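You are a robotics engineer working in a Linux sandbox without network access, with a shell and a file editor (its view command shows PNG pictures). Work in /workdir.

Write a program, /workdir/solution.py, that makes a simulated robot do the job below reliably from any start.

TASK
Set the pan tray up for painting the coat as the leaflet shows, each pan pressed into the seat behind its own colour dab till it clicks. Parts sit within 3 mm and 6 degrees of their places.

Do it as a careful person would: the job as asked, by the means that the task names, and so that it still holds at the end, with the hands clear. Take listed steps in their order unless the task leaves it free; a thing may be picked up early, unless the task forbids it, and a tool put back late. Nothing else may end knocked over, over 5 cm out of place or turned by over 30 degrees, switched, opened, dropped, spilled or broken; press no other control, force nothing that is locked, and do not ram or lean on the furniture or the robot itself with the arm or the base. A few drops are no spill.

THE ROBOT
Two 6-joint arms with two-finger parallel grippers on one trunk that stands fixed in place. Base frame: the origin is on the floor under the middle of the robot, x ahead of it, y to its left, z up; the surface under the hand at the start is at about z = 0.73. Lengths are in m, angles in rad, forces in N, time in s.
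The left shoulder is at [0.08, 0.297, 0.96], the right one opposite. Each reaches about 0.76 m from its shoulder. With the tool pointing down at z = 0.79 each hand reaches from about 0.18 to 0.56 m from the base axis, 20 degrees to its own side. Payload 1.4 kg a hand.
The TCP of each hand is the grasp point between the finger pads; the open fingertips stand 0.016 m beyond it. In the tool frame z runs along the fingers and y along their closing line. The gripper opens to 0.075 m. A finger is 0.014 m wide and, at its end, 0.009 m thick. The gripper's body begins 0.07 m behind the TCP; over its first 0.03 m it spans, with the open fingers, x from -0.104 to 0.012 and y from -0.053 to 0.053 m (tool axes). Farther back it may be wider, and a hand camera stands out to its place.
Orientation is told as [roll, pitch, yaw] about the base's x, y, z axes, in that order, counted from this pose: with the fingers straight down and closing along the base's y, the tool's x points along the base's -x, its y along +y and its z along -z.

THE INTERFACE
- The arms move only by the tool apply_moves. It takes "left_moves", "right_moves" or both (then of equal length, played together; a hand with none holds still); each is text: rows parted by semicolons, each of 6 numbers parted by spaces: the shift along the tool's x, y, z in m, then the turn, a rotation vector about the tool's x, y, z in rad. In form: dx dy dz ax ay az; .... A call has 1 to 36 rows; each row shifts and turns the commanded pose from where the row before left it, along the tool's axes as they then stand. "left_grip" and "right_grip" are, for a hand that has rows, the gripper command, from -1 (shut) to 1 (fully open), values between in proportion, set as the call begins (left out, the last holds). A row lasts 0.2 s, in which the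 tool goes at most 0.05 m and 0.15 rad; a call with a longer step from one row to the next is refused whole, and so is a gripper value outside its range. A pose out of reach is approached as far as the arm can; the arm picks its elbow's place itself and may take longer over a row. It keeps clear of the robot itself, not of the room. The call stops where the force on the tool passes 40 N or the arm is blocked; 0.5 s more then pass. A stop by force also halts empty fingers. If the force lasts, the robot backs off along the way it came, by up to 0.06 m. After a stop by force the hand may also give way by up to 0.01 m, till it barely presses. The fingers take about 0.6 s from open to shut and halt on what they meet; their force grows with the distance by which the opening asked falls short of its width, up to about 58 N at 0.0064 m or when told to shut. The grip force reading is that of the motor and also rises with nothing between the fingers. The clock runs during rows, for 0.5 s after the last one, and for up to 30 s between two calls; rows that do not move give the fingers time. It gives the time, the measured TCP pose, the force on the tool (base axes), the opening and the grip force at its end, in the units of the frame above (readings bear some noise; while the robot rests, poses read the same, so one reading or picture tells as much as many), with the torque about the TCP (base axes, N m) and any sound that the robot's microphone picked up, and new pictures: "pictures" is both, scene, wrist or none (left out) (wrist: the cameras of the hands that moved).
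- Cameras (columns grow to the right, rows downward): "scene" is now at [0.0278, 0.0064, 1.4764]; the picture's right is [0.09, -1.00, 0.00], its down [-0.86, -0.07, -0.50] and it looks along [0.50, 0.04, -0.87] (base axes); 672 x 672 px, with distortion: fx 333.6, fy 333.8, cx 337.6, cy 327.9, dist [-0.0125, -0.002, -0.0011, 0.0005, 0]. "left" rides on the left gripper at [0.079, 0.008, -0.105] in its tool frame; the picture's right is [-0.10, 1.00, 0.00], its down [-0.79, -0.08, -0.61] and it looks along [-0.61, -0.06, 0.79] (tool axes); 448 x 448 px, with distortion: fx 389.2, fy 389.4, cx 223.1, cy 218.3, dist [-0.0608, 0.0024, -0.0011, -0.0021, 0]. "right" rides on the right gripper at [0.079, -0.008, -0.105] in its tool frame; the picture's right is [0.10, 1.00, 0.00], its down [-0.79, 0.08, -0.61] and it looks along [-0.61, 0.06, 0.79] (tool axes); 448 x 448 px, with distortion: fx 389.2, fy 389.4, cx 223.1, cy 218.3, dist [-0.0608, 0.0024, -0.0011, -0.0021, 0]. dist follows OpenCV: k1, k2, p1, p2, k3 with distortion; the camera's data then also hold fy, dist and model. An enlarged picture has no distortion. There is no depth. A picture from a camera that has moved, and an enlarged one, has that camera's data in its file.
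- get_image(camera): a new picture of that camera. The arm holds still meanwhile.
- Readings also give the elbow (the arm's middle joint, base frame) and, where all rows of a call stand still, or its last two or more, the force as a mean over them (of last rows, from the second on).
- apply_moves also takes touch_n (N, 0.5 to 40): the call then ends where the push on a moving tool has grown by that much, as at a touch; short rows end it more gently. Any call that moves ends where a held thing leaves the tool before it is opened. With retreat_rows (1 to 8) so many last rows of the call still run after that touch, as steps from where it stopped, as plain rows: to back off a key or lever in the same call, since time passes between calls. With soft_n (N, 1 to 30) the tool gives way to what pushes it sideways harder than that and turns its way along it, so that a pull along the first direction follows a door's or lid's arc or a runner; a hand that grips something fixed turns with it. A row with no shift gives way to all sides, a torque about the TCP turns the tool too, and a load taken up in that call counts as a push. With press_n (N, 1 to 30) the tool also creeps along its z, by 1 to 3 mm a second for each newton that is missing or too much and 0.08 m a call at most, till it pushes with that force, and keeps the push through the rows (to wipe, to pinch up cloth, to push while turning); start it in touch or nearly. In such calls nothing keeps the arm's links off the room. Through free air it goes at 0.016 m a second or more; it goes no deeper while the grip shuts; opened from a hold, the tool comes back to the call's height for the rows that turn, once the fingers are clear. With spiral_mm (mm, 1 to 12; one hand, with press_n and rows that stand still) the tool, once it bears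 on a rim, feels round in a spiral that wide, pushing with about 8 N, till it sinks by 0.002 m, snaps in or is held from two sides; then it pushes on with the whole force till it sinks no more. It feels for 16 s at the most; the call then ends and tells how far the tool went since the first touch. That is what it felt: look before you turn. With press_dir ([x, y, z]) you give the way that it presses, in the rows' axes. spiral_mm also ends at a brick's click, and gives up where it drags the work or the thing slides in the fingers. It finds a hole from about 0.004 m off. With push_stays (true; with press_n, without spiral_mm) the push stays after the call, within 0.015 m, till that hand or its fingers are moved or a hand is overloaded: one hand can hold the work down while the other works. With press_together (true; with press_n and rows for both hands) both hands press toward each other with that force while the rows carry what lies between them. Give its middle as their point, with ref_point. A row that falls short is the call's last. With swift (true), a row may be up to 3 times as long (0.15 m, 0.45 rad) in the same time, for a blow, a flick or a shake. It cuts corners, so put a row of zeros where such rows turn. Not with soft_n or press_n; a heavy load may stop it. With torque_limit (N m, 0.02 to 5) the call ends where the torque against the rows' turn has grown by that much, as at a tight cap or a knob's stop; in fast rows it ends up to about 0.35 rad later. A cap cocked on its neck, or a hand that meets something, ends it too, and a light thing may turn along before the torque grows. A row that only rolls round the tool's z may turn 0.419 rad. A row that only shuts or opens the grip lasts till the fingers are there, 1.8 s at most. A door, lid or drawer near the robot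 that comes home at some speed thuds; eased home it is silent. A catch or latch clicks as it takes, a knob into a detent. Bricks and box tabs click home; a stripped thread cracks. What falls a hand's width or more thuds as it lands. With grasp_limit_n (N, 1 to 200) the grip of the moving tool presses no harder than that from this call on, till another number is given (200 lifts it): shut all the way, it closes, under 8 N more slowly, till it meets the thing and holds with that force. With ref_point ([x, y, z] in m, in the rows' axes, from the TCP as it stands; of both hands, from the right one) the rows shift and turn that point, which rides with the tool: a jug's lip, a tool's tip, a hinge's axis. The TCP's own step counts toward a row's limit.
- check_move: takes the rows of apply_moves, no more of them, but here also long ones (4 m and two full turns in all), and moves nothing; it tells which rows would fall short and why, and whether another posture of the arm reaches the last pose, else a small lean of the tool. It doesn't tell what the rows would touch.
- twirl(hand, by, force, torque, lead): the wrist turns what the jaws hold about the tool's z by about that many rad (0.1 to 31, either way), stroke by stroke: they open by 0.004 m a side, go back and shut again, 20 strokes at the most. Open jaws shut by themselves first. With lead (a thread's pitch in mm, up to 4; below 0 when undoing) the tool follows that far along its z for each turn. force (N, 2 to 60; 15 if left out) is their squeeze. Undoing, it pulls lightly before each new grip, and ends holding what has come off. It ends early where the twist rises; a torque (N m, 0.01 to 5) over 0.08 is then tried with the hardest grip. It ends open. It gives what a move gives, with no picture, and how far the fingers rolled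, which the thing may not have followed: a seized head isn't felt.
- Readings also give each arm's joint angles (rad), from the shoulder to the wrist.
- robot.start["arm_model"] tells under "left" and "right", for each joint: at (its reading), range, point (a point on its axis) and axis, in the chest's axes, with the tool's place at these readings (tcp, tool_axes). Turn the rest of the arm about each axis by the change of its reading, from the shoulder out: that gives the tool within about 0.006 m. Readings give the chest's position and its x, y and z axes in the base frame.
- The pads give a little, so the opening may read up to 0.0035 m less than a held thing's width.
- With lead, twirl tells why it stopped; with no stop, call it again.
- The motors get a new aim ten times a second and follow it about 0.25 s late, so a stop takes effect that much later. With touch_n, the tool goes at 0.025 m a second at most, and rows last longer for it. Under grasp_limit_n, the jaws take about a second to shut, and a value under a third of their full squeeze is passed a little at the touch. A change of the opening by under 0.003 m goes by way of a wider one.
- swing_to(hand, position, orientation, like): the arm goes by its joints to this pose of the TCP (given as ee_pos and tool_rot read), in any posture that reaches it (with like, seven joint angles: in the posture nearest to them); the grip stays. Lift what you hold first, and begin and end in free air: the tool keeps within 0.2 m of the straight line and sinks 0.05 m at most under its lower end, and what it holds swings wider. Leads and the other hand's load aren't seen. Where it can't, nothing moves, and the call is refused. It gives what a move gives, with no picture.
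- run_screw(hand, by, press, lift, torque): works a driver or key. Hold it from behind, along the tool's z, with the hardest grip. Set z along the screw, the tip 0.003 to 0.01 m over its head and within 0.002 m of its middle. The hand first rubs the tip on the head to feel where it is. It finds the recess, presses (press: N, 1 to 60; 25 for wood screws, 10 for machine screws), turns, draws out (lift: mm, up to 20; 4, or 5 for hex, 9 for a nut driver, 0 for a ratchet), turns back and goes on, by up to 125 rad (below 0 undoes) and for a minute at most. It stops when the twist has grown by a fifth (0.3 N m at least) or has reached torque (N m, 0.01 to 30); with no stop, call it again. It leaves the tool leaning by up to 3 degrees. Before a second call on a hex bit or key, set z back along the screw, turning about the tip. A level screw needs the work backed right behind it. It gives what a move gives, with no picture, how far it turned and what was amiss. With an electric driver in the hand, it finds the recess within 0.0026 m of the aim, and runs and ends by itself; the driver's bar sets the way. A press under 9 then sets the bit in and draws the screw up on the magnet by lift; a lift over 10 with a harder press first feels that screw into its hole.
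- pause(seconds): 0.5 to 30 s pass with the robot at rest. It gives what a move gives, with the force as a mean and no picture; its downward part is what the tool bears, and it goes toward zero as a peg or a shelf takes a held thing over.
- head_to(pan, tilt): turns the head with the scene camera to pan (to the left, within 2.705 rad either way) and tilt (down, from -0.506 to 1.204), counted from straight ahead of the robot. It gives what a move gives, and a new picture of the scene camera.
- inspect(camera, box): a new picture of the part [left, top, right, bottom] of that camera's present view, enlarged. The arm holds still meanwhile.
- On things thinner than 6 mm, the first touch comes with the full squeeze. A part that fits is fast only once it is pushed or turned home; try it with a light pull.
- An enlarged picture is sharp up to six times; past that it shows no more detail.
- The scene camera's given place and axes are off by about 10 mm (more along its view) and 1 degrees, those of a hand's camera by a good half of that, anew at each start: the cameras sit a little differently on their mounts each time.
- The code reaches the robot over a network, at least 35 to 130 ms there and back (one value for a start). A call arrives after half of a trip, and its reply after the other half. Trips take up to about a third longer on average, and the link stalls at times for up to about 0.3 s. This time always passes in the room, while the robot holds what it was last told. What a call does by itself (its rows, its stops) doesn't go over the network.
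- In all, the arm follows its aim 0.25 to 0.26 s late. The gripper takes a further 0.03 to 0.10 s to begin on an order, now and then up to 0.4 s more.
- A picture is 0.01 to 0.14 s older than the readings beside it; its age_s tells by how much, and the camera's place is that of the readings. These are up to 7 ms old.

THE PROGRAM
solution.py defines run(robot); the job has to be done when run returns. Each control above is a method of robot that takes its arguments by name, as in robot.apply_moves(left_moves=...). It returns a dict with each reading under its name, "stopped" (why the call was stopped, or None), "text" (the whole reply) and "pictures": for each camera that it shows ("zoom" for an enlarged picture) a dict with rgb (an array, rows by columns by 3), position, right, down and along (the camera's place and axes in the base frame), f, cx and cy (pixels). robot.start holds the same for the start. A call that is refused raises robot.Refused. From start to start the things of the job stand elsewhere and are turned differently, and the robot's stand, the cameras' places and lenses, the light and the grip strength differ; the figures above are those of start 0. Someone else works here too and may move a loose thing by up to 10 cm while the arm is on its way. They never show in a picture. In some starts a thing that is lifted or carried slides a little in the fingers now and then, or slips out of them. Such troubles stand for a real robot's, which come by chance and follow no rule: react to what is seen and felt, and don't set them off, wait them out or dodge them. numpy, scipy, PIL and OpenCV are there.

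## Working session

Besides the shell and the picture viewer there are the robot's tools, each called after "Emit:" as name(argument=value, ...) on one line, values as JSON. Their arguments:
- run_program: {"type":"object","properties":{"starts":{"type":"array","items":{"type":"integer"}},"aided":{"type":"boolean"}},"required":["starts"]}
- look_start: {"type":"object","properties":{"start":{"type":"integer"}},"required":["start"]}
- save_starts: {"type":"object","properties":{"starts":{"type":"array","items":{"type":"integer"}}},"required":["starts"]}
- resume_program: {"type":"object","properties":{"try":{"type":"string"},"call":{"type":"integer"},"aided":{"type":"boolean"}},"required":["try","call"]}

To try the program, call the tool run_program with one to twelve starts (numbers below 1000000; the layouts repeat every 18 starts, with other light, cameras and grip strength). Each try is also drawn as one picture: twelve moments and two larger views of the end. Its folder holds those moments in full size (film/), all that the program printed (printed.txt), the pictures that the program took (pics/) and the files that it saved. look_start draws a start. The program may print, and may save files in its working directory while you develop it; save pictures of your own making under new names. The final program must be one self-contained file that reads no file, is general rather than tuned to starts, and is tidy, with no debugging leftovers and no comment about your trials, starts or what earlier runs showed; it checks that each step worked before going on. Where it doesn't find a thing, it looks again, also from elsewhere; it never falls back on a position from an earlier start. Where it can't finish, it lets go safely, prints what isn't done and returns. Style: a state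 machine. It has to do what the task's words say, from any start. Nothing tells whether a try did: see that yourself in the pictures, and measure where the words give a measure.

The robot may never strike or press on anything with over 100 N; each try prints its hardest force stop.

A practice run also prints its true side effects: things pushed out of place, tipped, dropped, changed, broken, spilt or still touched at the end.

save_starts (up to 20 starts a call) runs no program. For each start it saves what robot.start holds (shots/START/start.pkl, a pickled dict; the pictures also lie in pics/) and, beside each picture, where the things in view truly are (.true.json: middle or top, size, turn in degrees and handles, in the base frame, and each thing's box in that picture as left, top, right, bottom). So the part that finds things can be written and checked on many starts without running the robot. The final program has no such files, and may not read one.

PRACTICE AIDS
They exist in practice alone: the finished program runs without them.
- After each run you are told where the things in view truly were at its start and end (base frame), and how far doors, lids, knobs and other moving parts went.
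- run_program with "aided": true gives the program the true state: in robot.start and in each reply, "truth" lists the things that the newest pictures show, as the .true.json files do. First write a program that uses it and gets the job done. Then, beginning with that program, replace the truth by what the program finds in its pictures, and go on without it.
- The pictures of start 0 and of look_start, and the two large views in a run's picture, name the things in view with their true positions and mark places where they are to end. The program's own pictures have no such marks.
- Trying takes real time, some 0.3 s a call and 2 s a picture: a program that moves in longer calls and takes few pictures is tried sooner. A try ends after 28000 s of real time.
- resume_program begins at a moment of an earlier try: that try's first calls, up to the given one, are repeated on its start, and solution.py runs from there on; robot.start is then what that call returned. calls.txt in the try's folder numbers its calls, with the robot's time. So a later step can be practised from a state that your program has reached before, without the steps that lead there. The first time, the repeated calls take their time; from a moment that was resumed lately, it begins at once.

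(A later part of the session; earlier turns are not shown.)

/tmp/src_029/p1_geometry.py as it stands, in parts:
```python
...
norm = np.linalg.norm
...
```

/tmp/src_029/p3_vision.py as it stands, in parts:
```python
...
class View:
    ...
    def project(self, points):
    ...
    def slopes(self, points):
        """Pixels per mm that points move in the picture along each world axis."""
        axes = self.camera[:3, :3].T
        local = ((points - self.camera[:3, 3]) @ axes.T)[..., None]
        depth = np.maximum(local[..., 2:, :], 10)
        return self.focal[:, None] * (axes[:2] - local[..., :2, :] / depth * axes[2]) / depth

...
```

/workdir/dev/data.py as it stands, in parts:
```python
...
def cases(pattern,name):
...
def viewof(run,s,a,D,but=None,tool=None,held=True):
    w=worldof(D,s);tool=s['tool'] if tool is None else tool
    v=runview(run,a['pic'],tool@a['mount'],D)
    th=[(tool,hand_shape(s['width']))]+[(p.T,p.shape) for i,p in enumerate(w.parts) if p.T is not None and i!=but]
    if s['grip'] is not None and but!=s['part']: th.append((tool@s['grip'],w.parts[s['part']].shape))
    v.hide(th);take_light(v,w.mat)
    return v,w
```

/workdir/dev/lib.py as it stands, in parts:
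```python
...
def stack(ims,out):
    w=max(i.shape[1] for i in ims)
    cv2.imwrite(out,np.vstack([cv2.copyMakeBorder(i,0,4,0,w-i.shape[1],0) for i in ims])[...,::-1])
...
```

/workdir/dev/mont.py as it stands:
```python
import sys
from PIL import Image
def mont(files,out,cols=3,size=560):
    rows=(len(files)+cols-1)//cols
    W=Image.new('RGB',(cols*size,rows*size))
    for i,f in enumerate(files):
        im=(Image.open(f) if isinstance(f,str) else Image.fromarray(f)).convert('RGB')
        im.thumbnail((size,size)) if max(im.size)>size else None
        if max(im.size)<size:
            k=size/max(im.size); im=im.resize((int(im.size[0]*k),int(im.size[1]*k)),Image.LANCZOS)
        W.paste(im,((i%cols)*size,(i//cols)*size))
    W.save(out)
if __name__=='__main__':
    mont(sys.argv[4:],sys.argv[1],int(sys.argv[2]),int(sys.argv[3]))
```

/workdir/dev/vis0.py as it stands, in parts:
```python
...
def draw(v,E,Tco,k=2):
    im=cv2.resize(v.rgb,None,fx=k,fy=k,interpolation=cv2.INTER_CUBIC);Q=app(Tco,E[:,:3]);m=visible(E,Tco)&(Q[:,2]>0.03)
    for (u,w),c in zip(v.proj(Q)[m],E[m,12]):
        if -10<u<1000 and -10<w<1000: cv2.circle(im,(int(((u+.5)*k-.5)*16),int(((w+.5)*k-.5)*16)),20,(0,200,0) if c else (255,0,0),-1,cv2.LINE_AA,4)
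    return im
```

```bash
cd /workdir; sed -n 1,270p src/p7*.py
```

```text
# ----------------------------------------------------------------------------- the state machine

# The head's pan and tilt, and the share of the tray's edges that must show from there.
HEAD_AIMS = [(0.0, 1.05, 0.86), (-0.15, 0.95, 0.8), (0.15, 1.15, 0.75), (0.0, 1.0, SURE)]
ZOOM_SPOTS = np.array([(0, 160, 0), (30, -290, 0)])         # on the mat
LOOKOUTS = [(-250, -1), (230, 1), (-20, 1), (-480, -1)]     # along the mat, and which arm looks from there
TRIES = 10                                  # mishaps with one part before it is given up
# The way along which a part that stands on the rim of its seat is slid: along the tool's x and y.
SWEEP = [(0, 0), (-1.5, 0), (1.5, 0), (0, 1), (0, -1), (-2, 0), (-4, 0), (-1, 0), (2, 0), (4, 0), (0, 0)]
ARM_ERROR = (10, 10, 6, 1.7, 1.7, 1.7)      # how far a hand may be from where it is thought to be
# How far a part may be from where it is thought to be in the tool frame.
JUST_GRASPED, CARRIED, SLID = (0.7, 0.7, 0.7, 1, 1, 1), (0.7, 0.1, 0.7, 0.15, 1, 0.15), (3, 0.3, 3, 0.3, 4, 0.3)
BRUSH_CARRIED, BRUSH_SLID = (0.3, 1.5, 0.1, 0.1, 0.3, 1.5), (0.3, 0.3, 3, 0.3, 4, 0.3)      # along and across it


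class Job:
    """Each state does one step, checks it, and gives the next state."""

    def __init__(self, robot):
        self.robot = robot
        self.arms = [Arm(name, robot.start, self.call) for name in ("left", "right")]
        self.world = self.part = self.leg = self.arm = None
        self.boxes = []                     # the parts of the scene camera's picture that are enlarged
        self.backdrops = []                 # those pictures at first, if every part was found in them
        self.mend = pose()                  # takes the scene camera's told pose to its true one
        self.fixes = None                   # what was known of the arm before it went for the part
        self.grip = None                    # the pose of the held part in the tool frame
        self.eased = False                  # whether the held part has been slid into its seat
        self.catches = 0                    # how many hold a pan, by the sounds
        self.mishaps = 0                    # since the last part went home
        self.surveyed = False               # whether the table was looked over since a part was last moved

    def run(self):
        state = self.start
        while state:
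            try:
                state = state()
            except Trouble as trouble:
                print(f"{self.part.name if self.part else 'Looking'}: {trouble}")
                self.mishaps += 1
                state = self.recover if self.world and self.mishaps < 3 * TRIES else self.finish

    def call(self, control, **arguments):
        """Uses a control of the robot, and listens: a pan snaps into its catch, and pops out of it."""
        try:
            reply = getattr(self.robot, control)(**arguments)
        except self.robot.Refused as refusal:
            raise Trouble(f"{control} was refused: {refusal}") from None
        for sound in re.findall("snap|pop", str(reply.get("heard"))) if self.arm else []:
            if sound == "pop":
                self.catches -= 1
                for part in self.world.parts:
                    part.fast = False
                    part.jarred |= norm(part.goal[:2, 3] - self.arm.tool[:2, 3]) < 55
                continue
            if self.part and self.part.shape is PAN:
                self.part.clicked, self.part.fast, self.part.jarred = True, True, False
            self.catches = min(self.catches + 1, len(self.clicked()))
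        return reply

    # States.

    def start(self):
        """Swings the arms out of the way, and finds the tray, the leaflet and the colour dabs."""
        for arm in self.arms:
            arm.follow([arm.rest])
        for pan, down, least in HEAD_AIMS:
            scene = View(self.call("head_to", pan=pan, tilt=down)["pictures"]["scene"])
            rough = find_tray(scene)
            self.boxes = [scene.box_round(spot, 135) for spot in apply(rough, ZOOM_SPOTS)]
            seen, support = refine_tray(self.zooms(rough), rough)
            if support < least:
                continue
            self.boxes = [scene.box_round(spot, 135) for spot in apply(seen, ZOOM_SPOTS)]
            tray = pose((*seen[:2, 3], MAT_TOP), Z * gap(pose(), seen)[5])
            self.mend = tray @ inv(seen)
            views = self.zooms(tray)
            self.world = World(tray, find_leaflet(views, tray), read_dabs(views[0], tray))
            self.world.search(views)
            self.backdrops = views if all(part.T is not None for part in self.world.parts) else []
            return self.choose
        return self.finish

    def survey(self):
        """Looks over the table again with the arms out of the way."""
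        world = self.world
        self.park()
        views = self.zooms(world.mat)
        world.follow_tray(views)
        for part in world.parts:
            if part.T is not None and not part.clicked:
                world.track(views, part)
        if self.part is None or self.part.tries < TRIES / 2:
            for view, earlier in zip(views, self.backdrops):
                view.erase_unchanged(earlier)
        world.search(views)
        self.surveyed = True
        return self.choose

    def seek(self):
        """Looks for a missing part with the hands' cameras."""
        world = self.world
        for along, side in LOOKOUTS:
            self.arm = next(arm for arm in self.arms if arm.side == side)
            self.park(but=self.arm)
            x, y, _ = world.mat[:3, 3]
            self.travel(pose((max(x - 170, 280), y + along, MAT_TOP + 170), DOWN), OPEN)
            view = self.arm.see()
            self.take_bearing(view)
            take_light(view, world.mat)
            view.hide(self.things(but=world.parts))
            world.search([view])
            if self.part.T is not None:
                break
        return self.choose

    def choose(self):
        """Takes the leaflet's next step, and plans how to carry its part. A loose pan comes first."""
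        self.part = self.leg = None
        if not all(arm.fixes for arm in self.arms):
            return self.calibrate
        due = self.doubted()[::-1] + [part for part in self.world.parts if not part.home]
        part = self.part = next((part for part in due if part.tries < TRIES), None)
        if part is None or part.shape is BRUSH and not self.world.rest.home:
            return self.finish if self.surveyed else self.survey
        if part.T is None:
            part.tries += 1
            return self.seek if self.surveyed and part.tries % 2 else self.survey
        if part.post:
            return self.revisit
        self.leg = plan_leg(self.world, self.arms, part)
        if self.leg is None:
            part.tries += 2
            raise Trouble("no hand can get hold of it")
        self.arm, self.fixes = self.leg.arm, self.leg.arm.fixes
        self.park(but=self.arm)
        return self.approach

    def calibrate(self):
        """Measures an arm's camera mount against its fingers, and the arm against the tray."""
        arm = self.arm = next(arm for arm in self.arms[::-1] if not arm.fixes)
        self.park(but=arm)
        base = SHOULDER * (1, arm.side, 0)
        x, y, _ = self.world.tray[:3, 3] - base
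        for nearer, aside in ((0, 0), (25, 4), (10, -5)):
            swing = pose(base, Z * (np.degrees(np.arctan2(y, x)) + aside * arm.side))
            self.travel(swing @ pose((min(np.hypot(x, y) - 50, 445) - nearer, 0, MAT_TOP + 90), DOWN), OPEN)
            view = arm.see()
            mount = find_mount(view, arm.mount, arm.width)
            if mount is None:
                continue
            arm.mount, view.camera = mount, arm.tool @ mount
            if any(self.take_bearing(view, doubt=doubt) for doubt in (1, 1.6, 2.2)):
                return self.choose
        raise Trouble(f"the {arm.name} hand's camera does not make out the fingers and the tray")

    def approach(self):
        """Brings the hand over the part and finds the part there. If it lies otherwise, the plan is void."""
        part, leg = self.part, self.leg
        self.travel(raised(leg.start @ leg.entry, 38), leg.opening)
        if not self.spot(reach=1):
            part.failed.append((self.arm, leg.start @ leg.entry))
            part.tries += 1
            return self.survey
        off = gap(leg.start, likest(part.shape, part.T, leg.start))
        otherwise = norm(off[:3]) > 4 or norm(off[3:]) > 6
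        if otherwise and part.tries % 2 == 0 or self.arm.leeway(leg.start @ leg.entry) < 0:
            part.tries += 1
            return self.choose
        return self.grasp

    def grasp(self):
        """Lowers the fingers round the part and shuts them."""
        arm, part, leg = self.arm, self.part, self.leg
        aim = likest(part.shape, part.T, leg.start) @ leg.entry
        tips = apply(aim, np.array([(7, 0, 16), (-7, 0, 16)]))[:, 2].min()
        up = Z - aim[:3, 1] * aim[2, 1]     # along the pads
        arm.attain(pose(up / up[2] * (apply(part.T, part.bulk)[:, 2].max() + 6 - tips)) @ aim, 2, 4)
        if not self.spot(reach=0.3):
            raise Trouble("it is not where it was")
        leg.start = likest(part.shape, part.T, leg.start)
        aim, tipping = leg.start @ leg.entry, abs(leg.entry[2, 1]) > 0.1
        if tipping:                         # the upper finger must get over the wall first
            arm.attain(raised(aim, 9), 2, 3)
        arm.attain(aim, min(1.5, leg.play / 3), 0.9)
        miss = gap(inv(leg.entry), inv(arm.tool) @ leg.start)
        if tipping:                         # and draws it over a little: upright, the pads would pin it down
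            arm.grip(leg.opening - 2 * leg.play)
            draw = -1.2 * part.shape.half[2] * aim[2, 1] * aim[:3, 1] * (1, 1, 0) / norm(aim[:2, 1])
            arm.follow([pose(draw - Z * norm(draw) / 8) @ aim], 4)
        arm.grip(0)
        self.surveyed = False
        if abs(arm.width - leg.width + 1.5) > 4:
            raise Trouble("the fingers did not close on it")
        self.grip, part.T, self.eased = moved(inv(leg.hold), miss * (1, 0, 1, 0, 1, 0)), None, False
        return self.carry

    def carry(self):
        """Lifts the part, sees how it sits in the fingers, and takes it to over its next place."""
        arm, leg = self.arm, self.leg
        arm.lift(18)
        self.feel(arm.see(), JUST_GRASPED)
        self.travel(self.seating())
        return self.line_up if leg.last else self.set_down

    def line_up(self):
        """Steers the part to just over its seat, by pictures that show both."""
        arm, part = self.arm, self.part
        for attempt in range(8):
            off = (self.off_seat() - np.r_[Z * (part.depth + 5), 0, 0, 0]) / (1 if attempt < 5 else 1.7)
            if norm(off[:2]) < 2.5 and abs(off[2]) < 4.5 and norm(off[3:]) < 2.5:
                return self.press
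            if not arm.steer(raised(self.seating(), part.depth + 5), 1.2, 3):
                arm.lift(6)
        raise Trouble("it does not line up with its seat")

    def press(self):
        """Lowers the part into its seat. A pan is pressed till it clicks; the others only drop in."""
        arm, part = self.arm, self.part
        arm.sink(self.seating(), 18 if part.shape is PAN else 14, 12)
        off = np.zeros(6) if part.fast or self.eased else self.off_seat()
        sunk = off[2] < 0.8 and norm(off[:2]) < 2.2 if part.shape is PAN else off[2] < 2.8
        arm.relax(9 if part.fast else 4)
        if not (sunk or part.fast):
            return self.ease_in
        return self.centre if part.shape is BRUSH else self.release

    def ease_in(self):
        """Slides the part lightly over the rim that it stands on, by pictures, till it drops into its seat."""
        arm, part = self.arm, self.part
        heights, rims = [self.off_seat()[2]], [arm.tool[2, 3]]
        sight = (arm.tool @ self.grip - arm.tool @ arm.mount)[:3, 3]
        for spot in SWEEP:
            for _ in range(8):
                height, rim = np.median(heights), np.median(rims)
                # The camera tells a part's distance poorly, but the rim's height is known.
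                bias = sight[:2] / sight[2] * np.clip(height - part.depth, -4, 4)
                by = gap(arm.tool, self.seating())
                way = by[:2] + bias + arm.tool[:2, :2] @ spot
                if norm(way) < 0.5 or arm.lead[:2] @ way > 12 * norm(way):
                    break
                step = way * np.clip(0.7, 1.2 / norm(way), 2.5 / norm(way))
                arm.nudge(np.r_[step, np.clip(-5 - arm.lead[2], -2, 2), 0.5 * by[3:]])
                heights.append(self.off_seat()[2])
                rims.append(arm.tool[2, 3])
                if part.fast or rims[-1] < rim - min(height, part.depth) / 2:
                    self.eased = True
                    arm.nudge(-0.7 * arm.lead * (1, 1, 0, 0, 0, 0))
                    return self.press
        raise Trouble("it does not go into its seat")

    def centre(self):
        """Slides a brush along in its notches, by pictures, till its middle is at its place."""
        arm, along = self.arm, self.leg.end[:3, 0]
        for _ in range(10):
            off = self.off_seat()[:3] @ along
            if abs(off) < 0.5 or arm.lead[:3] @ along * np.sign(off) < -12:
                break
            lighter = -Z * (arm.lead[2] + 1) / 2
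            arm.nudge(np.r_[lighter - along * np.clip(2 * off, -2, 2), 0, 0, 0])
        return self.release

    def set_down(self):
        """Stands the part on the mat."""
        arm, part, leg = self.arm, self.part, self.leg
        self.feel(arm.see())
        aim = leg.end @ inv(self.grip)
        arm.follow([raised(aim, 10)], 10)
```

```bash
cd /workdir; sed -n 271,530p src/p7*.py
```

```text
        arm.sink(aim, 12, 10)
        arm.relax(4)
        part.relays += 1
        part.clicked = part.fast = False
        return self.release

    def release(self):
        """Opens the fingers as far as there is room, and draws them up clear of the part."""
        arm, part, leg = self.arm, self.part, self.leg
        obstacles = self.world.obstacles()
        tool = leg.end @ inv(self.grip)
        room = [clearance(obstacles, raised(tool, 2)[None], hand_cloud(leg.width + 2 * play), 2)[0] for play in PLAYS]
        part.T, self.grip = leg.end, None
        arm.grip(leg.width + 2 * max(play for play, left in zip(PLAYS, room) if left >= min(room[0], 1.5)))
        self.withdraw()
        return self.check if leg.last else self.survey

    def revisit(self):
        """Goes back for a close look at a part that may have left its seat."""
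        self.arm, tool = self.part.post
        self.park(but=self.arm)
        self.travel(tool, OPEN)
        return self.check

    def check(self):
        """Sees whether the part sits in its seat."""
        arm, part = self.arm, self.part
        view = arm.see()
        known = self.take_bearing(view)
        T, support = self.find(view, 2)
        seen, part.post = known and support > SURE, (arm, arm.tool)
        part.crooked = norm(part.off_goal(T)[3:])
        part.home = part.clicked and part not in self.doubted() if part.shape is PAN else seen and part.sits(T)
        if part.home:
            part.T, self.mishaps = part.goal, 0
        elif part.shape is PAN and (part.sits(T, 2) if seen else part.clicked):
            return self.secure
        else:
            print(f"{part.name}: it does not sit in its seat")
            part.T, part.post, part.clicked = T if support > SURE else None, None, False
            part.tries += 1
        return self.choose

    def secure(self):
        """Presses on a pan in its seat with the shut fingertips. If it was loose, it clicks."""
        arm, part = self.arm, self.part
        aim = plan_push(self.world, arm, part)
        self.travel(raised(aim, 20), PUSH_OPENING)
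        if not self.take_bearing(arm.see()):
            raise Trouble("the hand's camera does not make out the tray")
        arm.attain(raised(aim, 6), 2, 3)
        arm.sink(aim, 22, 14)
        arm.relax(4)
        part.home = part.fast = part.clicked = part.fast or part.clicked and part.crooked < 3
        part.jarred = False
        part.tries += 1
        if self.catches < len(self.clicked()) and not self.doubted():
            part = max(self.clicked(), key=lambda pan: pan.crooked)
            part.home = part.fast = part.clicked = False
        if not part.clicked:
            print(f"{part.name}: it does not click, and is to be set in anew")
            part.post = None
        self.withdraw()
        return self.choose

    def recover(self):
        """Frees the hand after a mishap: what it still holds is stood on the mat."""
        arm, part, leg = self.arm, self.part, self.leg
        if part:
            part.tries += 1
        if self.holding():
            if part.fast:
                return self.release
            part.failed.append((arm, leg.end @ leg.hold))
            arm.lift(18)
            self.leg = plan_put_down(self.world, part, leg, self.grip)
            self.travel(self.leg.end @ inv(self.grip))
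            return self.set_down
        if leg and self.grip is None:
            part.failed.append((arm, leg.start @ leg.entry))
            arm.fixes = self.fixes
        self.grip = None
        if arm:
            self.let_go()
        return self.survey

    def finish(self):
        """Clears the hands away and tells what is left undone."""
        if self.world is None:
            print("Not done: the tray was not found.")
            return None
        try:
            if self.arm:
                self.let_go()
            self.park()
        except Trouble as trouble:
            print(f"Not done: the arms are not parked; {trouble}")
        for part in self.world.parts:
            if not part.home:
                print(f"Not done: {part.name} is not in its place.")
        if self.catches < len(self.clicked()):
            print("Not done: a pan has popped out of its catch.")
        return None

    # Helpers.

    def holding(self):
        return self.grip is not None and self.arm.width > max(self.leg.width - 5, 1)

    def clicked(self):
        return [part for part in self.world.parts if part.clicked]

    def doubted(self):
        """The pans that may be loose: those by the hand at a pop, and any other while a catch is still open."""
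        return [part for part in self.clicked() if part.jarred or not part.fast and self.catches < len(self.clicked())]

    def zooms(self, mat):
        """Enlarged pictures of the scene camera that together show the table."""
        views = []
        for box in self.boxes:
            view = View(self.call("inspect", camera="scene", box=box)["pictures"]["zoom"])
            view.camera = self.mend @ view.told
            take_light(view, mat)
            views.append(view)
        return views

    def park(self, but=None):
        for arm in self.arms:
            if arm is not but and norm(arm.tool[:3, 3] - arm.rest[:3, 3]) > 40:
                arm.follow(arm.route(arm.rest, self.world.obstacles(), hand_cloud(arm.width), 18))

    def travel(self, goal, opening=None):
        """Takes the hand, and what it holds, to a pose or as near over it as is safe."""
        arm = self.arm
        if self.grip is None:
            cloud, margin = np.r_[hand_cloud(arm.width), hand_cloud(opening)], 18
        else:
            cloud, margin = np.r_[hand_cloud(arm.width), np.insert(apply(self.grip, self.part.bulk), 3, 0, axis=1)], 12
        arm.follow(arm.route(goal, self.world.obstacles(), cloud, margin), opening=opening)

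    def seating(self):
        """The tool's pose that puts the part, as it now sits in the fingers, in its next place."""
        tool = (self.leg.end @ inv(self.grip))[None]
        room = clearance(self.world.obstacles(), tool, hand_cloud(self.leg.width + 2), 1)[0]
        if self.arm.leeway(tool)[0] < -2 or room < -1.5:
            raise Trouble("it sits badly in the fingers")
        return tool[0]

    def off_seat(self):
        """The shift and turn from its seat to the held part, by a picture that shows both."""
        view = self.arm.see()
        self.feel(view)
        if not self.take_bearing(view) and not self.take_bearing(view, doubt=1.6):
            raise Trouble("the hand's camera does not make out the tray")
        return gap(self.leg.end, self.arm.tool @ self.grip)

    def withdraw(self):
        """Draws the hand straight up from between the parts."""
        arm = self.arm
        clear = arm.tool[2, 3] + 26
        for _ in range(3):
            if arm.tool[2, 3] < clear:
                arm.lift(clear + 5 - arm.tool[2, 3])

    def let_go(self):
        """Opens shut fingers, after lowering what they hold till it stands, and draws a low hand up."""
        arm = self.arm
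        if self.grip is not None:
            arm.sink(arm.tool, 12, 10)
        arm.relax(4)
        if arm.opening == 0 and arm.width > 1:
            arm.grip(arm.width + 7)
        if arm.tool[2, 3] < MAT_TOP + 70:
            self.withdraw()

    def things(self, but):
        """The hand and the parts, as (pose, shape), save for some parts."""
        arm = self.arm
        found = [(arm.tool, hand_shape(arm.width + 3))]
        found += [(part.T, part.shape) for part in self.world.parts if part.T is not None and part not in but]
        if self.grip is not None and self.part not in but:
            found.append((arm.tool @ self.grip, self.part.shape))
        return found

    def take_bearing(self, view, stands=False, doubt=1):
        """Learns where the hand truly is from the tray, or the brush stands, if the picture shows them well."""
        arm, world = self.arm, self.world
        seated = [part for part in world.parts if part.home]
        tray = TRAY.holding([(part.seat, part.shape) for part in seated])
        shape, known, least = (STANDS, world.mat, 0.6) if stands else (tray, world.tray, max(arm.clarity - 0.2, 0.58))
        view.hide(self.things(but=seated))
        T, support, _ = locate(view, shape, known, doubt * np.array(ARM_ERROR))
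        if support > least:
            arm.learn(known @ inv(T) @ arm.tool)
            arm.clarity += 0 if stands else (support - arm.clarity) / 4
            view.camera = arm.tool @ arm.mount
        return support > least

    def find(self, view, reach):
        """The part's pose and its support, in a picture whose camera's place is well known."""
        part = self.part
        view.hide(self.things(but=[part]))
        seated = norm(part.off_goal(part.T)[:3]) < 12
        if part.shape is BRUSH:
            T = likest(BRUSH, pose((*part.T[:2, 3], part.goal[2, 3]), part.T[:3, :3]), part.T) if seated else part.T
            return locate(view, BRUSH, T, (reach, reach, 0.1, 0.1, 0.1, 2))[:2]
        return locate(view, part.look.sunk(part.depth) if seated else part.look, part.T, (reach, reach, 4, 5, 5, 5))[:2]

    def spot(self, reach):
        """Whether the part is under the hand. With no better landmark near, it tells where the hand truly is."""
        arm, part, world = self.arm, self.part, self.world
        view, place = arm.see(), part.T[:2, 3]
        on_stands = part.shape is BRUSH and part.T[2, 3] > MAT_TOP + 10
        if self.take_bearing(view) if world.on_tray(part.T) else on_stands and self.take_bearing(view, stands=True):
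            part.T, support = self.find(view, 5 * reach)
        else:
            view.hide(self.things(but=[part]))
            lean = 7 if world.uneven(part, part.T) else 1.5
            for doubt in (reach, 1.8 * reach):
                seen, support, _ = locate(view, part.look, part.T, doubt * np.array((10, 10, 6, lean, lean, 6)))
                if support > SURE:
                    break
            if norm(seen[:2, 3] - place) > 12:
                if not part.tries:
                    return False
                take_light(view, world.mat)
                support *= world.misfit(view, part, seen) < 3 and norm(gap(seen, part.T)[:3]) < 40
            if support > SURE:
                part.T = world.laid(part, pose((*place, 0), seen[:3, :3]))
                arm.learn(part.T @ inv(seen) @ arm.tool)
        if support <= SURE:
            part.T = None
            part.sought.append(place)
        return support > SURE

    def feel(self, view, spread=CARRIED):
        """Measures how the held part sits in the fingers, and so follows it if it slides."""
        arm, part = self.arm, self.part
        if not self.holding():
            raise Trouble("it has slipped from the fingers")
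        view.hide(self.things(but=[part]))
        held, look, wider, axes = arm.tool @ self.grip, part.look, SLID, arm.tool[:3, :3]
        if part.shape is BRUSH:
            spread, wider, axes = BRUSH_CARRIED, BRUSH_SLID, levelled(BRUSH, held)[:3, :3]
        elif norm((off := part.off_goal(held))[:2]) < 3:
            look = look.sunk(min(part.depth + off[2], part.depth))
        seen, support, _ = fit([view], look, held, spread, frame=axes)
        if support < 0.8:
            slid, better, _ = locate(view, look, held, wider, axes)
            seen = slid if better > support + 0.13 else seen
        self.grip = inv(arm.tool) @ seen


def run(robot):
    Job(robot).run()
```

```bash
cd /workdir/dev; cat hook.py; cat data.py; cat lib.py; cat x12.py
```

```text
# ======================= development hook =======================
import pickle, time, traceback, os
np.set_printoptions(suppress=True, linewidth=200, precision=2)
LOG = []; TRACE = []; JOB = [None]; PIC = [0]; T0 = time.time()
def say(*a):
    TRACE.append(f"[{len(LOG)} t{next((l[2]['time_s'] for l in LOG[::-1] if 'time_s' in l[2]),0)}] " + ' '.join(str(x) for x in a))
class Proxy:
    def __init__(s, robot): s._r = robot; s.start = robot.start; s.Refused = robot.Refused
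    def __getattr__(s, name):
        def call(**k):
            r = getattr(s._r, name)(**k)
            light = dict(r); light['pictures'] = {c: {a: b for a, b in p.items() if a != 'rgb'} for c, p in r.get('pictures', {}).items()}
            LOG.append((name, k, light))
            if r.get('pictures'): PIC[0] = len(LOG)
            extra = [l for l in r.get('text', '').split('\n') if l.strip() and not any(l.startswith(p) for p in ('time_s', 'left', 'right', 'chest', 'head pan', 'stopped'))]
            if name != 'apply_moves' and r.get('heard'): say('  HEARD', name, r['heard'])
            if name == 'apply_moves' and (r.get('stopped') or 'press_n' in k or 'touch_n' in k or 'heard' in r.get('text', '') or any('short' in l for l in extra)):
                arm = 'left' if 'left_moves' in k else 'right'
                say('  MOVE', {a: b for a, b in k.items() if 'moves' not in a and a != 'press_dir'}, 'F', r[arm + '_contact_force'], 'w', r[arm + '_width'], (r.get('stopped') or '')[:110], ' | '.join(extra)[:400])
            return r
        return call
def overlay(view, items, name):
    k = 2; im = cv2.resize(np.uint8(255 * (view.rgb / 255.) ** 0.7), None, fx=k, fy=k, interpolation=cv2.INTER_CUBIC)
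    cols = [(255, 0, 0), (0, 200, 0), (0, 120, 255), (255, 0, 255), (255, 160, 0)]
    for j, (shape, T) in enumerate(items):
        for u, w in view.outline(shape, T)[1]:
            cv2.circle(im, (int(((u + .5) * k - .5) * 16), int(((w + .5) * k - .5) * 16)), 18, cols[j % 5], -1, cv2.LINE_AA, 4)
    cv2.imwrite(f'ov_{PIC[0]:04d}_{name}.jpg', im[..., ::-1], [cv2.IMWRITE_JPEG_QUALITY, 85])
LASTFIT = []; _fit = fit
def fit(views, shape, *a, **k):
    r = _fit(views, shape, *a, **k); LASTFIT.append((views[0], shape, r)); return r
SNAP = []
def snap(job, name):
    w = job.world
    SNAP.append(dict(name=name, call=len(LOG), pic=PIC[0], grip=job.grip, part=w.parts.index(job.part) if job.part else None,
                     arm=job.arm.name if job.arm else None, tool=job.arm.tool if job.arm else None, mount=job.arm.mount if job.arm else None,
                     width=job.arm.width if job.arm else None, Ts=[p.T for p in w.parts] if w else None, homes=[p.home for p in w.parts] if w else None,
                     tray=w and w.tray, leg=None if job.leg is None else {k: v for k, v in vars(job.leg).items() if k != 'arm'}))
def wrap(name):
    f = getattr(Job, name)
    def g(job, *a, **k):
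        LASTFIT.clear(); before = job.grip; tb = job.arm.tool if job.arm else None; snap(job, 'in ' + name)
        try:
            return f(job, *a, **k)
        finally:
            try: report(job, name, before, tb)
            except Exception: say('report failed', traceback.format_exc()[-300:])
            snap(job, name)
    setattr(Job, name, g)
def report(job, name, before, tb):
    arm, part, leg = job.arm, job.part, job.leg
    best = lambda shape: max((x for x in LASTFIT if (x[1].half == part.shape.half).all()), key=lambda x: x[2][1], default=None)
    if name in ('start', 'survey') and job.world:
        say(name, 'tray', job.world.tray[:2, 3], f'{max(x[2][1] for x in LASTFIT if x[1] is TRAY):.2f}', 'leaflet ' + str(sorted({round(float(x[2][1]), 2) for x in LASTFIT if x[1] is LEAFLET})[::-1][:3]) if name == 'start' else '', 'missing', [p.name for p in job.world.parts if p.T is None], 'doubted', [p.name for p in job.world.parts if p.post and not p.home])
        for j, v in enumerate({id(x[0]): x[0] for x in LASTFIT if x[1] is not TRAY_ON_MAT and (name != 'start' or x[1] is not TRAY)}.values()):
            overlay(v, [(p.shape, p.T) for p in job.world.parts if p.T is not None] + [(TRAY, job.world.tray), (LEAFLET, job.world.leaflet)], f'{name}{j}')
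    elif name == 'choose' and part and leg and part.T is not None:
        a, b = leg.start @ leg.entry, leg.end @ leg.hold
        say(f"== {part.name} at {part.T[:3,3].round(0)} tilt {tilt(part.T):.0f}: {leg.arm.name} c{leg.cost:.1f} w{leg.width:.0f}/{leg.opening:.0f} lean {180-tilt(a):.0f},{180-tilt(b):.0f} slack {slack(posture(leg.arm.side,a)):.0f},{slack(posture(leg.arm.side,b)):.0f}", '' if leg.last else f'via {leg.end[:3,3].round(0)}')
    elif name == 'take_bearing':
        b = max((x for x in LASTFIT if x[1] is STANDS or (x[1].half == TRAY.half).all()), key=lambda x: x[2][1])
        say('  bearing' + (' stands' if b[1] is STANDS else ''), f'{b[2][1]:.2f}', 'd', gap(tb, arm.tool).round(1), '' if job.grip is None else f'off {-part.off_goal(arm.tool @ job.grip).round(1)} lead {arm.lead[:3].round(1)}')
        overlay(b[0], [(b[1], job.world.tray if b[1] is TRAY else job.world.mat)], 'tray')
    elif name == 'spot':
        b = best(part.shape)
        say('  spot', f'{b[2][1]:.2f}', 'd', gap(tb, arm.tool).round(1), 'err', arm.error(arm.read).round(1))
        overlay(b[0], [(part.look, b[2][0])], 'spot')
    elif name == 'feel' and LASTFIT:
        b = best(part.shape)
        say('  feel', f'{b[2][1]:.2f}', 'w', round(arm.width, 1), 'grip-plan', gap(inv(leg.hold), job.grip).round(1) if job.grip is not None else None)
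        overlay(b[0], [(part.look, b[2][0])], 'feel')
    elif name == 'check':
        b = best(part.shape)
        if b and part.T is not None:
            pass
        if b:
            say('  check', f'{b[2][1]:.2f}', 'off', -part.off_goal(b[2][0]).round(1), 'home', part.home); overlay(b[0], [(part.look, b[2][0])], 'check')
    elif name == 'calibrate':
        say('  mount', arm.mount[:3, 3] - CAMERA * (1, arm.side, 1))
    elif name == 'press' and job.grip is not None:
        say('  pressed:', 'clicked', part.fast, 'eased', job.eased)
    elif name == 'approach':
        pass
    elif name == 'ease_in':
        say('  eased:', job.eased, 'lead', arm.lead[:3].round(1))
    elif name == 'secure':
        say('  secure', part.name, 'catches', job.catches, 'clicked', sum(p.clicked for p in job.world.parts))
    else:
        say(' ', name)
for _n in ('start', 'survey', 'seek', 'choose', 'take_bearing', 'spot', 'feel', 'check', 'calibrate', 'press', 'recover', 'finish', 'revisit', 'secure', 'approach', 'ease_in'):
    if hasattr(Job, _n): wrap(_n)
_sink = Arm.sink
def sink(arm, T, *a):
    n = len(LOG); _sink(arm, T, *a); say('  sink', len(LOG) - n, 'miss', gap(T, arm.tool)[:3].round(1), 'lead', arm.lead[:3].round(1), 'Fz', arm.reply[arm.name + '_contact_force'][2])
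Arm.sink = sink
_print = print
def print(*a): say('PRINT', *a); _print(f'[{len(LOG)}]', *a)
def run(robot):
    proxy = Proxy(robot)
    if robot.start['time_s'] > 0:
        pics = {n: robot.get_image(camera=n)['pictures'][n] for n in ('left', 'right')}
        proxy.start = dict(robot.pause(seconds=0.5)); proxy.start['pictures'] = pics
    job = Job(proxy)
    try:
        if 'prepare' in globals(): prepare(job)
        job.run()
    except Exception:
        print(traceback.format_exc())
    finally:
        open('trace.txt', 'w').write('\n'.join(TRACE))
        w = job.world
        pickle.dump(dict(log=LOG, snap=SNAP, tray=w and w.mat, leaflet=w and w.leaflet, tones=w and [p.tone for p in w.parts], mend=job.mend), open('log.pkl', 'wb'))
        _print('real', round(time.time() - T0), 'cpu', round(time.process_time()), 'calls', len(LOG), 'catches', job.catches, 'pops', sum('pop' in str(l[2].get('heard')) for l in LOG))
from lib import *
_c={}
def loadc(run):
    if run not in _c: _c[run]=load(run)
    return _c[run]
def worldof(D,s):
    w=World(D['tray'],D['leaflet'],D['tones'][:10])
    for p,T,h in zip(w.parts,s['Ts'],s['homes']): p.T=T;p.home=h
    return w
def cases(pattern,name):
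    "yields (run, snap before, snap after, view factory, world)"
    for d in sorted(glob.glob('/workdir/runs/'+pattern)):
        run=d.split('/')[-1]
        try: D=loadc(run)
        except Exception: continue
        S=D['snap']
        for i,s in enumerate(S):
            if s['name']=='in '+name:
                a=next(t for t in S[i:] if t['name']==name)
                yield run,s,a,D
def viewof(run,s,a,D,but=None,tool=None,held=True):
    w=worldof(D,s);tool=s['tool'] if tool is None else tool
    v=runview(run,a['pic'],tool@a['mount'],D)
    th=[(tool,hand_shape(s['width']))]+[(p.T,p.shape) for i,p in enumerate(w.parts) if p.T is not None and i!=but]
    if s['grip'] is not None and but!=s['part']: th.append((tool@s['grip'],w.parts[s['part']].shape))
    v.hide(th);take_light(v,w.mat)
    return v,w
import glob,pickle,json,sys,time
for _f in sorted(glob.glob('/workdir/src/p[0-9]*.py')): exec(compile(open(_f).read(),_f,'exec'))
sys.path.insert(0,'/workdir/dev')
from mont import mont
np.set_printoptions(suppress=True,linewidth=200,precision=2)
def load(run): return pickle.load(open(glob.glob(f'/workdir/runs/{run}/log.pkl')[0],'rb'))
def draw(view,items,k=2,gamma=0.7,crop=None):
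    im=cv2.resize(np.uint8(255*(view.rgb/255.)**gamma),None,fx=k,fy=k,interpolation=cv2.INTER_CUBIC)
    cols=[(255,0,0),(0,200,0),(0,120,255),(255,0,255),(255,160,0)]
    for j,(shape,T) in enumerate(items):
        for u,w in view.outline(shape,T)[1]:
            cv2.circle(im,(int(((u+.5)*k-.5)*16),int(((w+.5)*k-.5)*16)),18,cols[j%5],-1,cv2.LINE_AA,4)
    if crop is not None:
        u,w=(np.array(crop[:2])*k).astype(int);r=int(crop[2]*k)
        im=cv2.copyMakeBorder(im,r,r,r,r,0)[max(w,0):max(w,0)+2*r,max(u,0):max(u,0)+2*r]
    return im
def ortho(view,T,ext,res=0.1,grid=5,gamma=0.6):
    "picture rectified onto the plane z=0 of pose T"
    A,B=np.meshgrid(np.arange(ext[0],ext[1],res),np.arange(ext[2],ext[3],res))
    im=view.sample(view.project(apply(T,np.stack([A,B,0*A],-1).reshape(-1,3))).reshape(*A.shape,2),view.rgb)
    im=np.uint8(255*(im/255.)**gamma).copy();o=im.copy()
    for x in np.arange(np.ceil(ext[0]/grid)*grid,ext[1],grid): cv2.line(o,(int(round((x-ext[0])/res)),0),(int(round((x-ext[0])/res)),9999),(255,0,0) if x==0 else (0,200,255),1)
    for x in np.arange(np.ceil(ext[2]/grid)*grid,ext[3],grid): cv2.line(o,(0,int(round((x-ext[2])/res))),(9999,int(round((x-ext[2])/res))),(255,0,0) if x==0 else (0,200,255),1)
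    return cv2.addWeighted(im,.55,o,.45,0)
def stack(ims,out):
    w=max(i.shape[1] for i in ims)
    cv2.imwrite(out,np.vstack([cv2.copyMakeBorder(i,0,4,0,w-i.shape[1],0) for i in ims])[...,::-1])
def runview(run,call,camera=None,D=None):
    D=D or load(run);r=D['log'][call-1][2];name=list(r['pictures'])[0];p=dict(r['pictures'][name])
    k=sum(len(l[2]['pictures']) for l in D['log'][:call-1])
    f=sorted((f for f in glob.glob(f'/workdir/runs/{run}/pics/*.png') if '/000_' not in f),key=lambda f:int(f.split('/')[-1].split('_')[0]))[k];p['rgb']=cv2.imread(f)[...,::-1].copy()
    return View(p,camera)
def prepare(job):
    # lays some parts down wrongly on purpose, forgets them, and lets the program recover
    key=round(job.robot.start['head pan, tilt'][0]*1000) if 'head pan, tilt' in job.robot.start else 0
    f=Job.choose; forced={}
    def g(j):
        w=j.world
        if not forced:
            x=w.tray[0,3]
            if x>520: forced.update({10:[],11:[]})
            elif x>470: forced.update({1:[spin(X,90),spin(X,180)],13:[spin(X,90)]})
            elif x>420: forced.update({0:[spin(X,90)],10:[spin(X,90)],12:[spin(X,90),spin(X,180)]})
            else: forced.update({3:[spin(X,90)],11:[spin(X,90),spin(X,180)]})
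            for i,p in enumerate(w.parts):
                if i not in forced: p.tries=99
        return f(j)
    Job.choose=g
    pl=plan_leg
    def plan(world,arms,part):
        todo=forced.get(world.parts.index(part))
        if not todo: return pl(world,arms,part)
        ob=world.obstacles(but=part)
        return best_of([carrying(a,part,h,T,ob,False) for a in arms for h in [picks(a,part,ob,False)] for T in landings(world,part,ob,todo[0])])
    globals()['plan_leg']=plan
    rel=Job.release
    def release(j):
        r=rel(j); todo=forced.get(j.world.parts.index(j.part))
        if todo:
            todo.pop(0); j.part.relays=0
            if not todo: j.part.T=None; j.part.tries+=1; _print('laid',j.part.name,len(LOG))
        return r
    Job.release=release
    fin=Job.finish
    def fin2(j):
        for p in j.world.parts:
            if p.tries==99: p.home=True
        return fin(j)
    Job.finish=fin2
```

```bash
cd /workdir; cut -c1-220 runs/042_start152/trace.txt | grep -v "^\[ *[0-9]* *\] *\(apply\|move\)" | head -120; ls runs/042_start152 | head -60
```

```text
[7 t6.7] start tray [459.45  -5.87] 0.95 leaflet [0.97, 0.94, 0.86] missing [] doubted []
[7 t6.7]   choose
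[9 t48.3]   bearing 0.93 d [ 8.3 16.7 -2.6  0.8 -1.7  1.5] 
[9 t48.3]   mount [-1.22  0.63  0.69]
[9 t48.3]   choose
[12 t62.4]   bearing 0.91 d [ 8.6  8.9 -0.9 -1.4 -2.2 -0.6] 
[12 t62.4]   mount [ 2.65 -8.21 -3.24]
[12 t62.4]   choose
[12 t62.4] PRINT pan 1 of the back row: no hand can get hold of it
[12 t62.4]   recover
[15 t71.1] survey tray [459.45  -5.87] 0.94  missing [] doubted []
[15 t71.1]   choose
[15 t71.1] PRINT pan 1 of the back row: no hand can get hold of it
[15 t71.1]   recover
[17 t71.1] survey tray [459.45  -5.87] 0.94  missing [] doubted []
[17 t71.1]   choose
[17 t71.1] PRINT pan 1 of the back row: no hand can get hold of it
[17 t71.1]   recover
[19 t71.1] survey tray [459.45  -5.87] 0.94  missing [] doubted []
[19 t71.1]   choose
[19 t71.1] PRINT pan 1 of the back row: no hand can get hold of it
[19 t71.1]   recover
[21 t71.1] survey tray [459.45  -5.87] 0.94  missing [] doubted []
[21 t71.1] == back dipper at [ 550. -364.  750.] tilt 20: right c5.4 w38/52 lean 30,40 slack 33,25 via [ 551. -205.  757.]
[23 t102.9]   spot 0.70 d [ 1.3 -3.5  2.8 -0.  -0.  -0. ] err [ 4.  11.9  1.6  0.8 -1.7  1.5]
[25 t105.7]   spot 0.58 d [ 0.   0.3  0.5  0.  -0.  -0. ] err [ 4.  12.5  1.8  0.8 -1.7  1.5]
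[31 t114.1]   feel 0.72 w 37.1 grip-plan [ 0.8 -0.1 -3.5 -0.1  0.9  0.1]
[33 t119.1]   feel 0.83 w 37.1 grip-plan [ 0.6 -0.1 -3.  -0.1  0.4  0.1]
[42 t128.6]   sink 8 miss [0.8 0.6 6.4] lead [ -3.4  -2.8 -12.7] Fz 1.8
[49 t138.7] survey tray [459.45  -5.87] 0.94  missing [] doubted []
[49 t138.7] == back dipper at [ 564. -205.  757.] tilt 90: right c14.8 w38/52 lean 0,0 slack 20,16 via [ 551. -205.  757.]
[51 t173.9]   spot 0.70 d [ 3.4 -6.2 -8.6  2.6 -0.  -0. ] err [ 7.3 -1.1 -9.3  3.4 -1.7  1.5]
[53 t176.7]   spot 0.68 d [-0.2 -0.4  1.   0.3  0.  -0. ] err [ 7.1 -2.4 -8.5  3.7 -1.8  1.5]
[60 t184.7]   feel 0.65 w 36.5 grip-plan [-0.2 -0.6 -1.  -0.   1.2 -0.1]
[62 t193.8]   feel 0.57 w 36.5 grip-plan [-0.2 -0.6 -0.9 -0.   1.3 -0.1]
[72 t204.8]   sink 9 miss [-0.4  0.5  4.1] lead [  0.6  -1.3 -13. ] Fz 5.8
[79 t215.0] survey tray [459.45  -5.87] 0.95  missing [] doubted []
[79 t215.0] == back dipper at [ 553. -201.  757.] tilt 90: right c16.2 w38/52 lean 40,50 slack 26,39 via [ 491. -206.  753.]
[81 t227.8]   spot 0.62 d [-4.6  6.  -0.6 -0.3 -0.  -0. ] err [ 1.6  7.9 -6.2  2.7 -1.7  1.5]
[84 t231.1]   spot 0.58 d [ 2.   2.4 -1.8 -0.   0.  -0. ] err [ 3.6 10.4 -7.8  2.7 -1.7  1.5]
[92 t240.8]   feel 0.57 w 36.8 grip-plan [ 0.2  0.6 -1.1 -0.2  0.3  0.2]
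[94 t248.7]   feel 0.85 w 36.8 grip-plan [ 1.8  0.8 -2.9 -0.2  4.3  0.3]
[107 t262.4]   sink 12 miss [ 1.5  1.3 -2.2] lead [ -3.9  -5.2 -13. ] Fz 4.2
[113 t271.7] survey tray [459.45  -5.87] 0.94  missing [] doubted []
[113 t271.7] == back dipper at [ 499. -203.  753.] tilt 0: right c1.6 w38/52 lean 0,0 slack 37,21 
[115 t284.6]   spot 0.71 d [ 1.1 -5.   5.4  4.1  0.  -0. ] err [ 4.3 -3.3  6.3  5.2 -1.7  1.4]
[118 t288.4]   spot 0.67 d [ 0.   1.1  1.1  0.1 -0.1  0.1] err [ 4.  -2.7  7.5  5.4 -1.8  1.4]
[123 t295.2]   feel 0.61 w 37.1 grip-plan [ 2.   0.2 -1.4  0.  -0.2 -0. ]
[125 t298.8]   feel 0.57 w 37.1 grip-plan [ 2.   0.2 -1.3 -0.  -0.4 -0. ]
[125 t298.8]   bearing 0.91 d [-0.7  3.6 -4.9 -4.7  0.2 -0.4] off [ 1.3  1.2 21.1 -4.2 -0.   0. ] lead [0. 0. 0.]
[128 t303.6]   feel 0.60 w 37.1 grip-plan [ 2.   0.2 -1.4 -0.  -0.5 -0. ]
[128 t303.6]   bearing 0.92 d [-0.4  1.3 -0.2 -0.2  0.   0.3] off [-1.2  0.8  6.9 -0.6  0.2 -0. ] lead [ 3.6 -0.5  8.2]
[142 t318.6]   sink 14 miss [ 0.6 -0.4  0.5] lead [  2.3  -1.2 -15.4] Fz 6.0
[143 t319.4]   feel 0.57 w 37.1 grip-plan [ 2.3  0.1 -1.5 -0.1 -0.1 -0. ]
[143 t319.4]   bearing 0.91 d [ 0.2 -0.1  1.1 -0.  -0.1  0. ] off [ 1.  -0.7  1.7 -0.4 -0.3 -0. ] lead [  2.3  -1.2 -15.4]
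[144 t321.4]   pressed: clicked False eased False
[148 t325.9]   bearing 0.93 d [ 0.7 -1.  -1.  -0.1  0.  -0.1] 
[148 t325.9]   check 0.70 off [ 0.5 -0.8 -0.  -0.9 -1.3 -0. ] home True
[148 t325.9] == mixing dish at [ 287. -181.  747.] tilt 1: right c11.5 w52/66 lean 29,60 slack 37,32 via [ 597. -285.  764.]
[150 t337.1]   spot 0.80 d [0.1 2.9 3.  0.  0.  0. ] err [ 3.8 10.2  4.9  2.7 -1.7  1.4]
[151 t349.2] == mixing dish at [ 287. -181.  753.] tilt 13: left c7.8 w52/66 lean 38,40 slack 43,33 via [548. 195. 764.]
[153 t358.1]   spot 0.90 d [-0.8 -1.  -1.9 -0.8  0.2  0. ] err [ 1.6 14.  -1.8 -2.2 -2.  -0.6]
[156 t362.2]   spot 0.76 d [ 1.3  0.3 -0.5  1.1 -0.1 -0. ] err [ 2.9 11.7 -0.9 -1.1 -2.1 -0.6]
[162 t369.8]   feel 0.71 w 50.1 grip-plan [ 1.1 -0.1  0.5 -0.3  1.3  0.3]
[165 t382.1]   feel 0.77 w 50.1 grip-plan [ 1.5 -0.1  0.8 -0.3  2.6  0.4]
[176 t393.5]   sink 10 miss [ 1.7 -0.9  2. ] lead [ -7.5   2.2 -12.7] Fz 2.8
[183 t403.9] survey tray [459.45  -5.87] 0.90  missing [] doubted ['back dipper']
[183 t403.9]   choose
[184 t414.2]   revisit
[185 t415.0]   bearing 0.91 d [-0.3  1.   0.5 -0.1 -0.   0. ] 
[185 t415.0]   check 0.67 off [ 0.1 -0.6 -1.   0.5 -1.2 -0. ] home True
[186 t432.8] == mixing dish at [550. 202. 764.] tilt 91: left c14.6 w52/66 lean 33,60 slack 15,17 via [309.  -7. 747.]
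[188 t438.9]   spot 0.79 d [-2.8  2.1  2.5 -2.1 -0.1  0.1] err [-1.1 19.5  7.  -3.5 -2.3 -0.5]
[188 t438.9]   choose
[188 t438.9] PRINT mixing dish: no hand can get hold of it
[188 t438.9]   recover
[191 t458.3] survey tray [459.45  -5.87] 0.90  missing [] doubted ['back dipper']
[191 t458.3]   choose
[192 t469.1]   revisit
[193 t469.9]   bearing 0.92 d [ 0.1 -0.7 -0.2  0.   0.   0. ] 
[193 t469.9]   check 0.69 off [ 0.1 -0.6 -1.2  0.1 -0.7 -0. ] home True
[193 t469.9]   choose
[193 t469.9] PRINT mixing dish: no hand can get hold of it
[193 t469.9]   recover
[196 t490.3] survey tray [459.45  -5.87] 0.90  missing [] doubted ['back dipper']
[196 t490.3]   choose
[197 t501.0]   revisit
[198 t501.8]   bearing 0.91 d [ 0.2  0.2  0.1 -0.   0.1 -0. ] 
[198 t501.8]   check 0.69 off [ 0.1 -0.6 -1.5 -0.2 -1.  -0. ] home True
[198 t501.8]   choose
[198 t501.8] PRINT mixing dish: no hand can get hold of it
[198 t501.8]   recover
[201 t520.4] survey tray [459.45  -5.87] 0.90  missing [] doubted ['back dipper']
[201 t520.4]   choose
[202 t530.8]   revisit
[203 t531.6]   bearing 0.91 d [-0.6 -0.1 -0.1 -0.1 -0.  -0. ] 
[203 t531.6]   check 0.68 off [ 0.1 -0.6 -1.2 -0.2 -0.8 -0. ] home True
[203 t531.6]   choose
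[204 t538.8] PRINT Not done: pan 1 of the back row is not in its place.
[204 t538.8] PRINT Not done: mixing dish is not in its place.
[204 t538.8]   finish
calls.txt
film
film.png
log.pkl
ov_0007_start0.jpg
ov_0007_start1.jpg
ov_0009_tray.jpg
ov_0012_tray.jpg
ov_0015_survey0.jpg
ov_0015_survey1.jpg
ov_0017_survey0.jpg
ov_0017_survey1.jpg
ov_0019_survey0.jpg
ov_0019_survey1.jpg
ov_0021_survey0.jpg
ov_0021_survey1.jpg
ov_0023_spot.jpg
ov_0025_spot.jpg
ov_0031_feel.jpg
ov_0033_feel.jpg
ov_0049_survey0.jpg
ov_0049_survey1.jpg
ov_0051_spot.jpg
ov_0053_spot.jpg
ov_0060_feel.jpg
ov_0062_feel.jpg
ov_0079_survey0.jpg
ov_0079_survey1.jpg
ov_0081_spot.jpg
ov_0084_spot.jpg
ov_0092_feel.jpg
ov_0094_feel.jpg
ov_0113_survey0.jpg
ov_0113_survey1.jpg
ov_0115_spot.jpg
ov_0118_spot.jpg
ov_0123_feel.jpg
ov_0125_feel.jpg
ov_0125_tray.jpg
ov_0128_feel.jpg
ov_0128_tray.jpg
ov_0143_feel.jpg
ov_0143_tray.jpg
ov_0148_check.jpg
ov_0148_tray.jpg
ov_0150_spot.jpg
ov_0153_spot.jpg
ov_0156_spot.jpg
ov_0162_feel.jpg
ov_0165_feel.jpg
ov_0183_survey0.jpg
ov_0183_survey1.jpg
ov_0185_check.jpg
ov_0185_tray.jpg
ov_0188_spot.jpg
ov_0191_survey0.jpg
ov_0191_survey1.jpg
ov_0193_check.jpg
ov_0193_tray.jpg
ov_0196_survey0.jpg
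```

```bash
cd /workdir/dev; cat > t85.py <<'EOF'
from data import *
ims=[]
def add(pattern,name,calls=None,limit=6):
    n=0
    for run,s,a,D in cases(pattern,name):
        if s['part'] not in (10,11,12): continue
        if calls and a['call'] not in calls: continue
        T=a['Ts'][s['part']]
        if T is None: continue
        v,w=viewof(run,s,a,D,but=s['part'],tool=a['tool'])
        c=v.project(T[:3,3]); r=norm(v.slopes(T[:3,3]))/1.414*36
        im=cv2.resize(draw(v,[],k=2,gamma=0.8,crop=(*c,r)),(300,300))
        cv2.putText(im,f'{run[-3:]} {a["call"]} {name}',(4,14),0,0.5,(255,0,0),1)
        ims.append(im); n+=1
        if n>=limit: break
add('042_start152','spot',(51,53,81,84,115,118)); add('042_start152','check',(148,185)); add('042_start152','spot',(150,188))
for st in (148,150,153,155): add(f'039_start{st}','check',limit=2); 
add('039_start154','spot',limit=6)
while len(ims)%6: ims.append(np.zeros((300,300,3),np.uint8))
stack([np.hstack(ims[i:i+6]) for i in range(0,len(ims),6)],'/tmp/a.jpg')
EOF
OMP_NUM_THREADS=1 python3 t85.py
```

```text
(no output)
```

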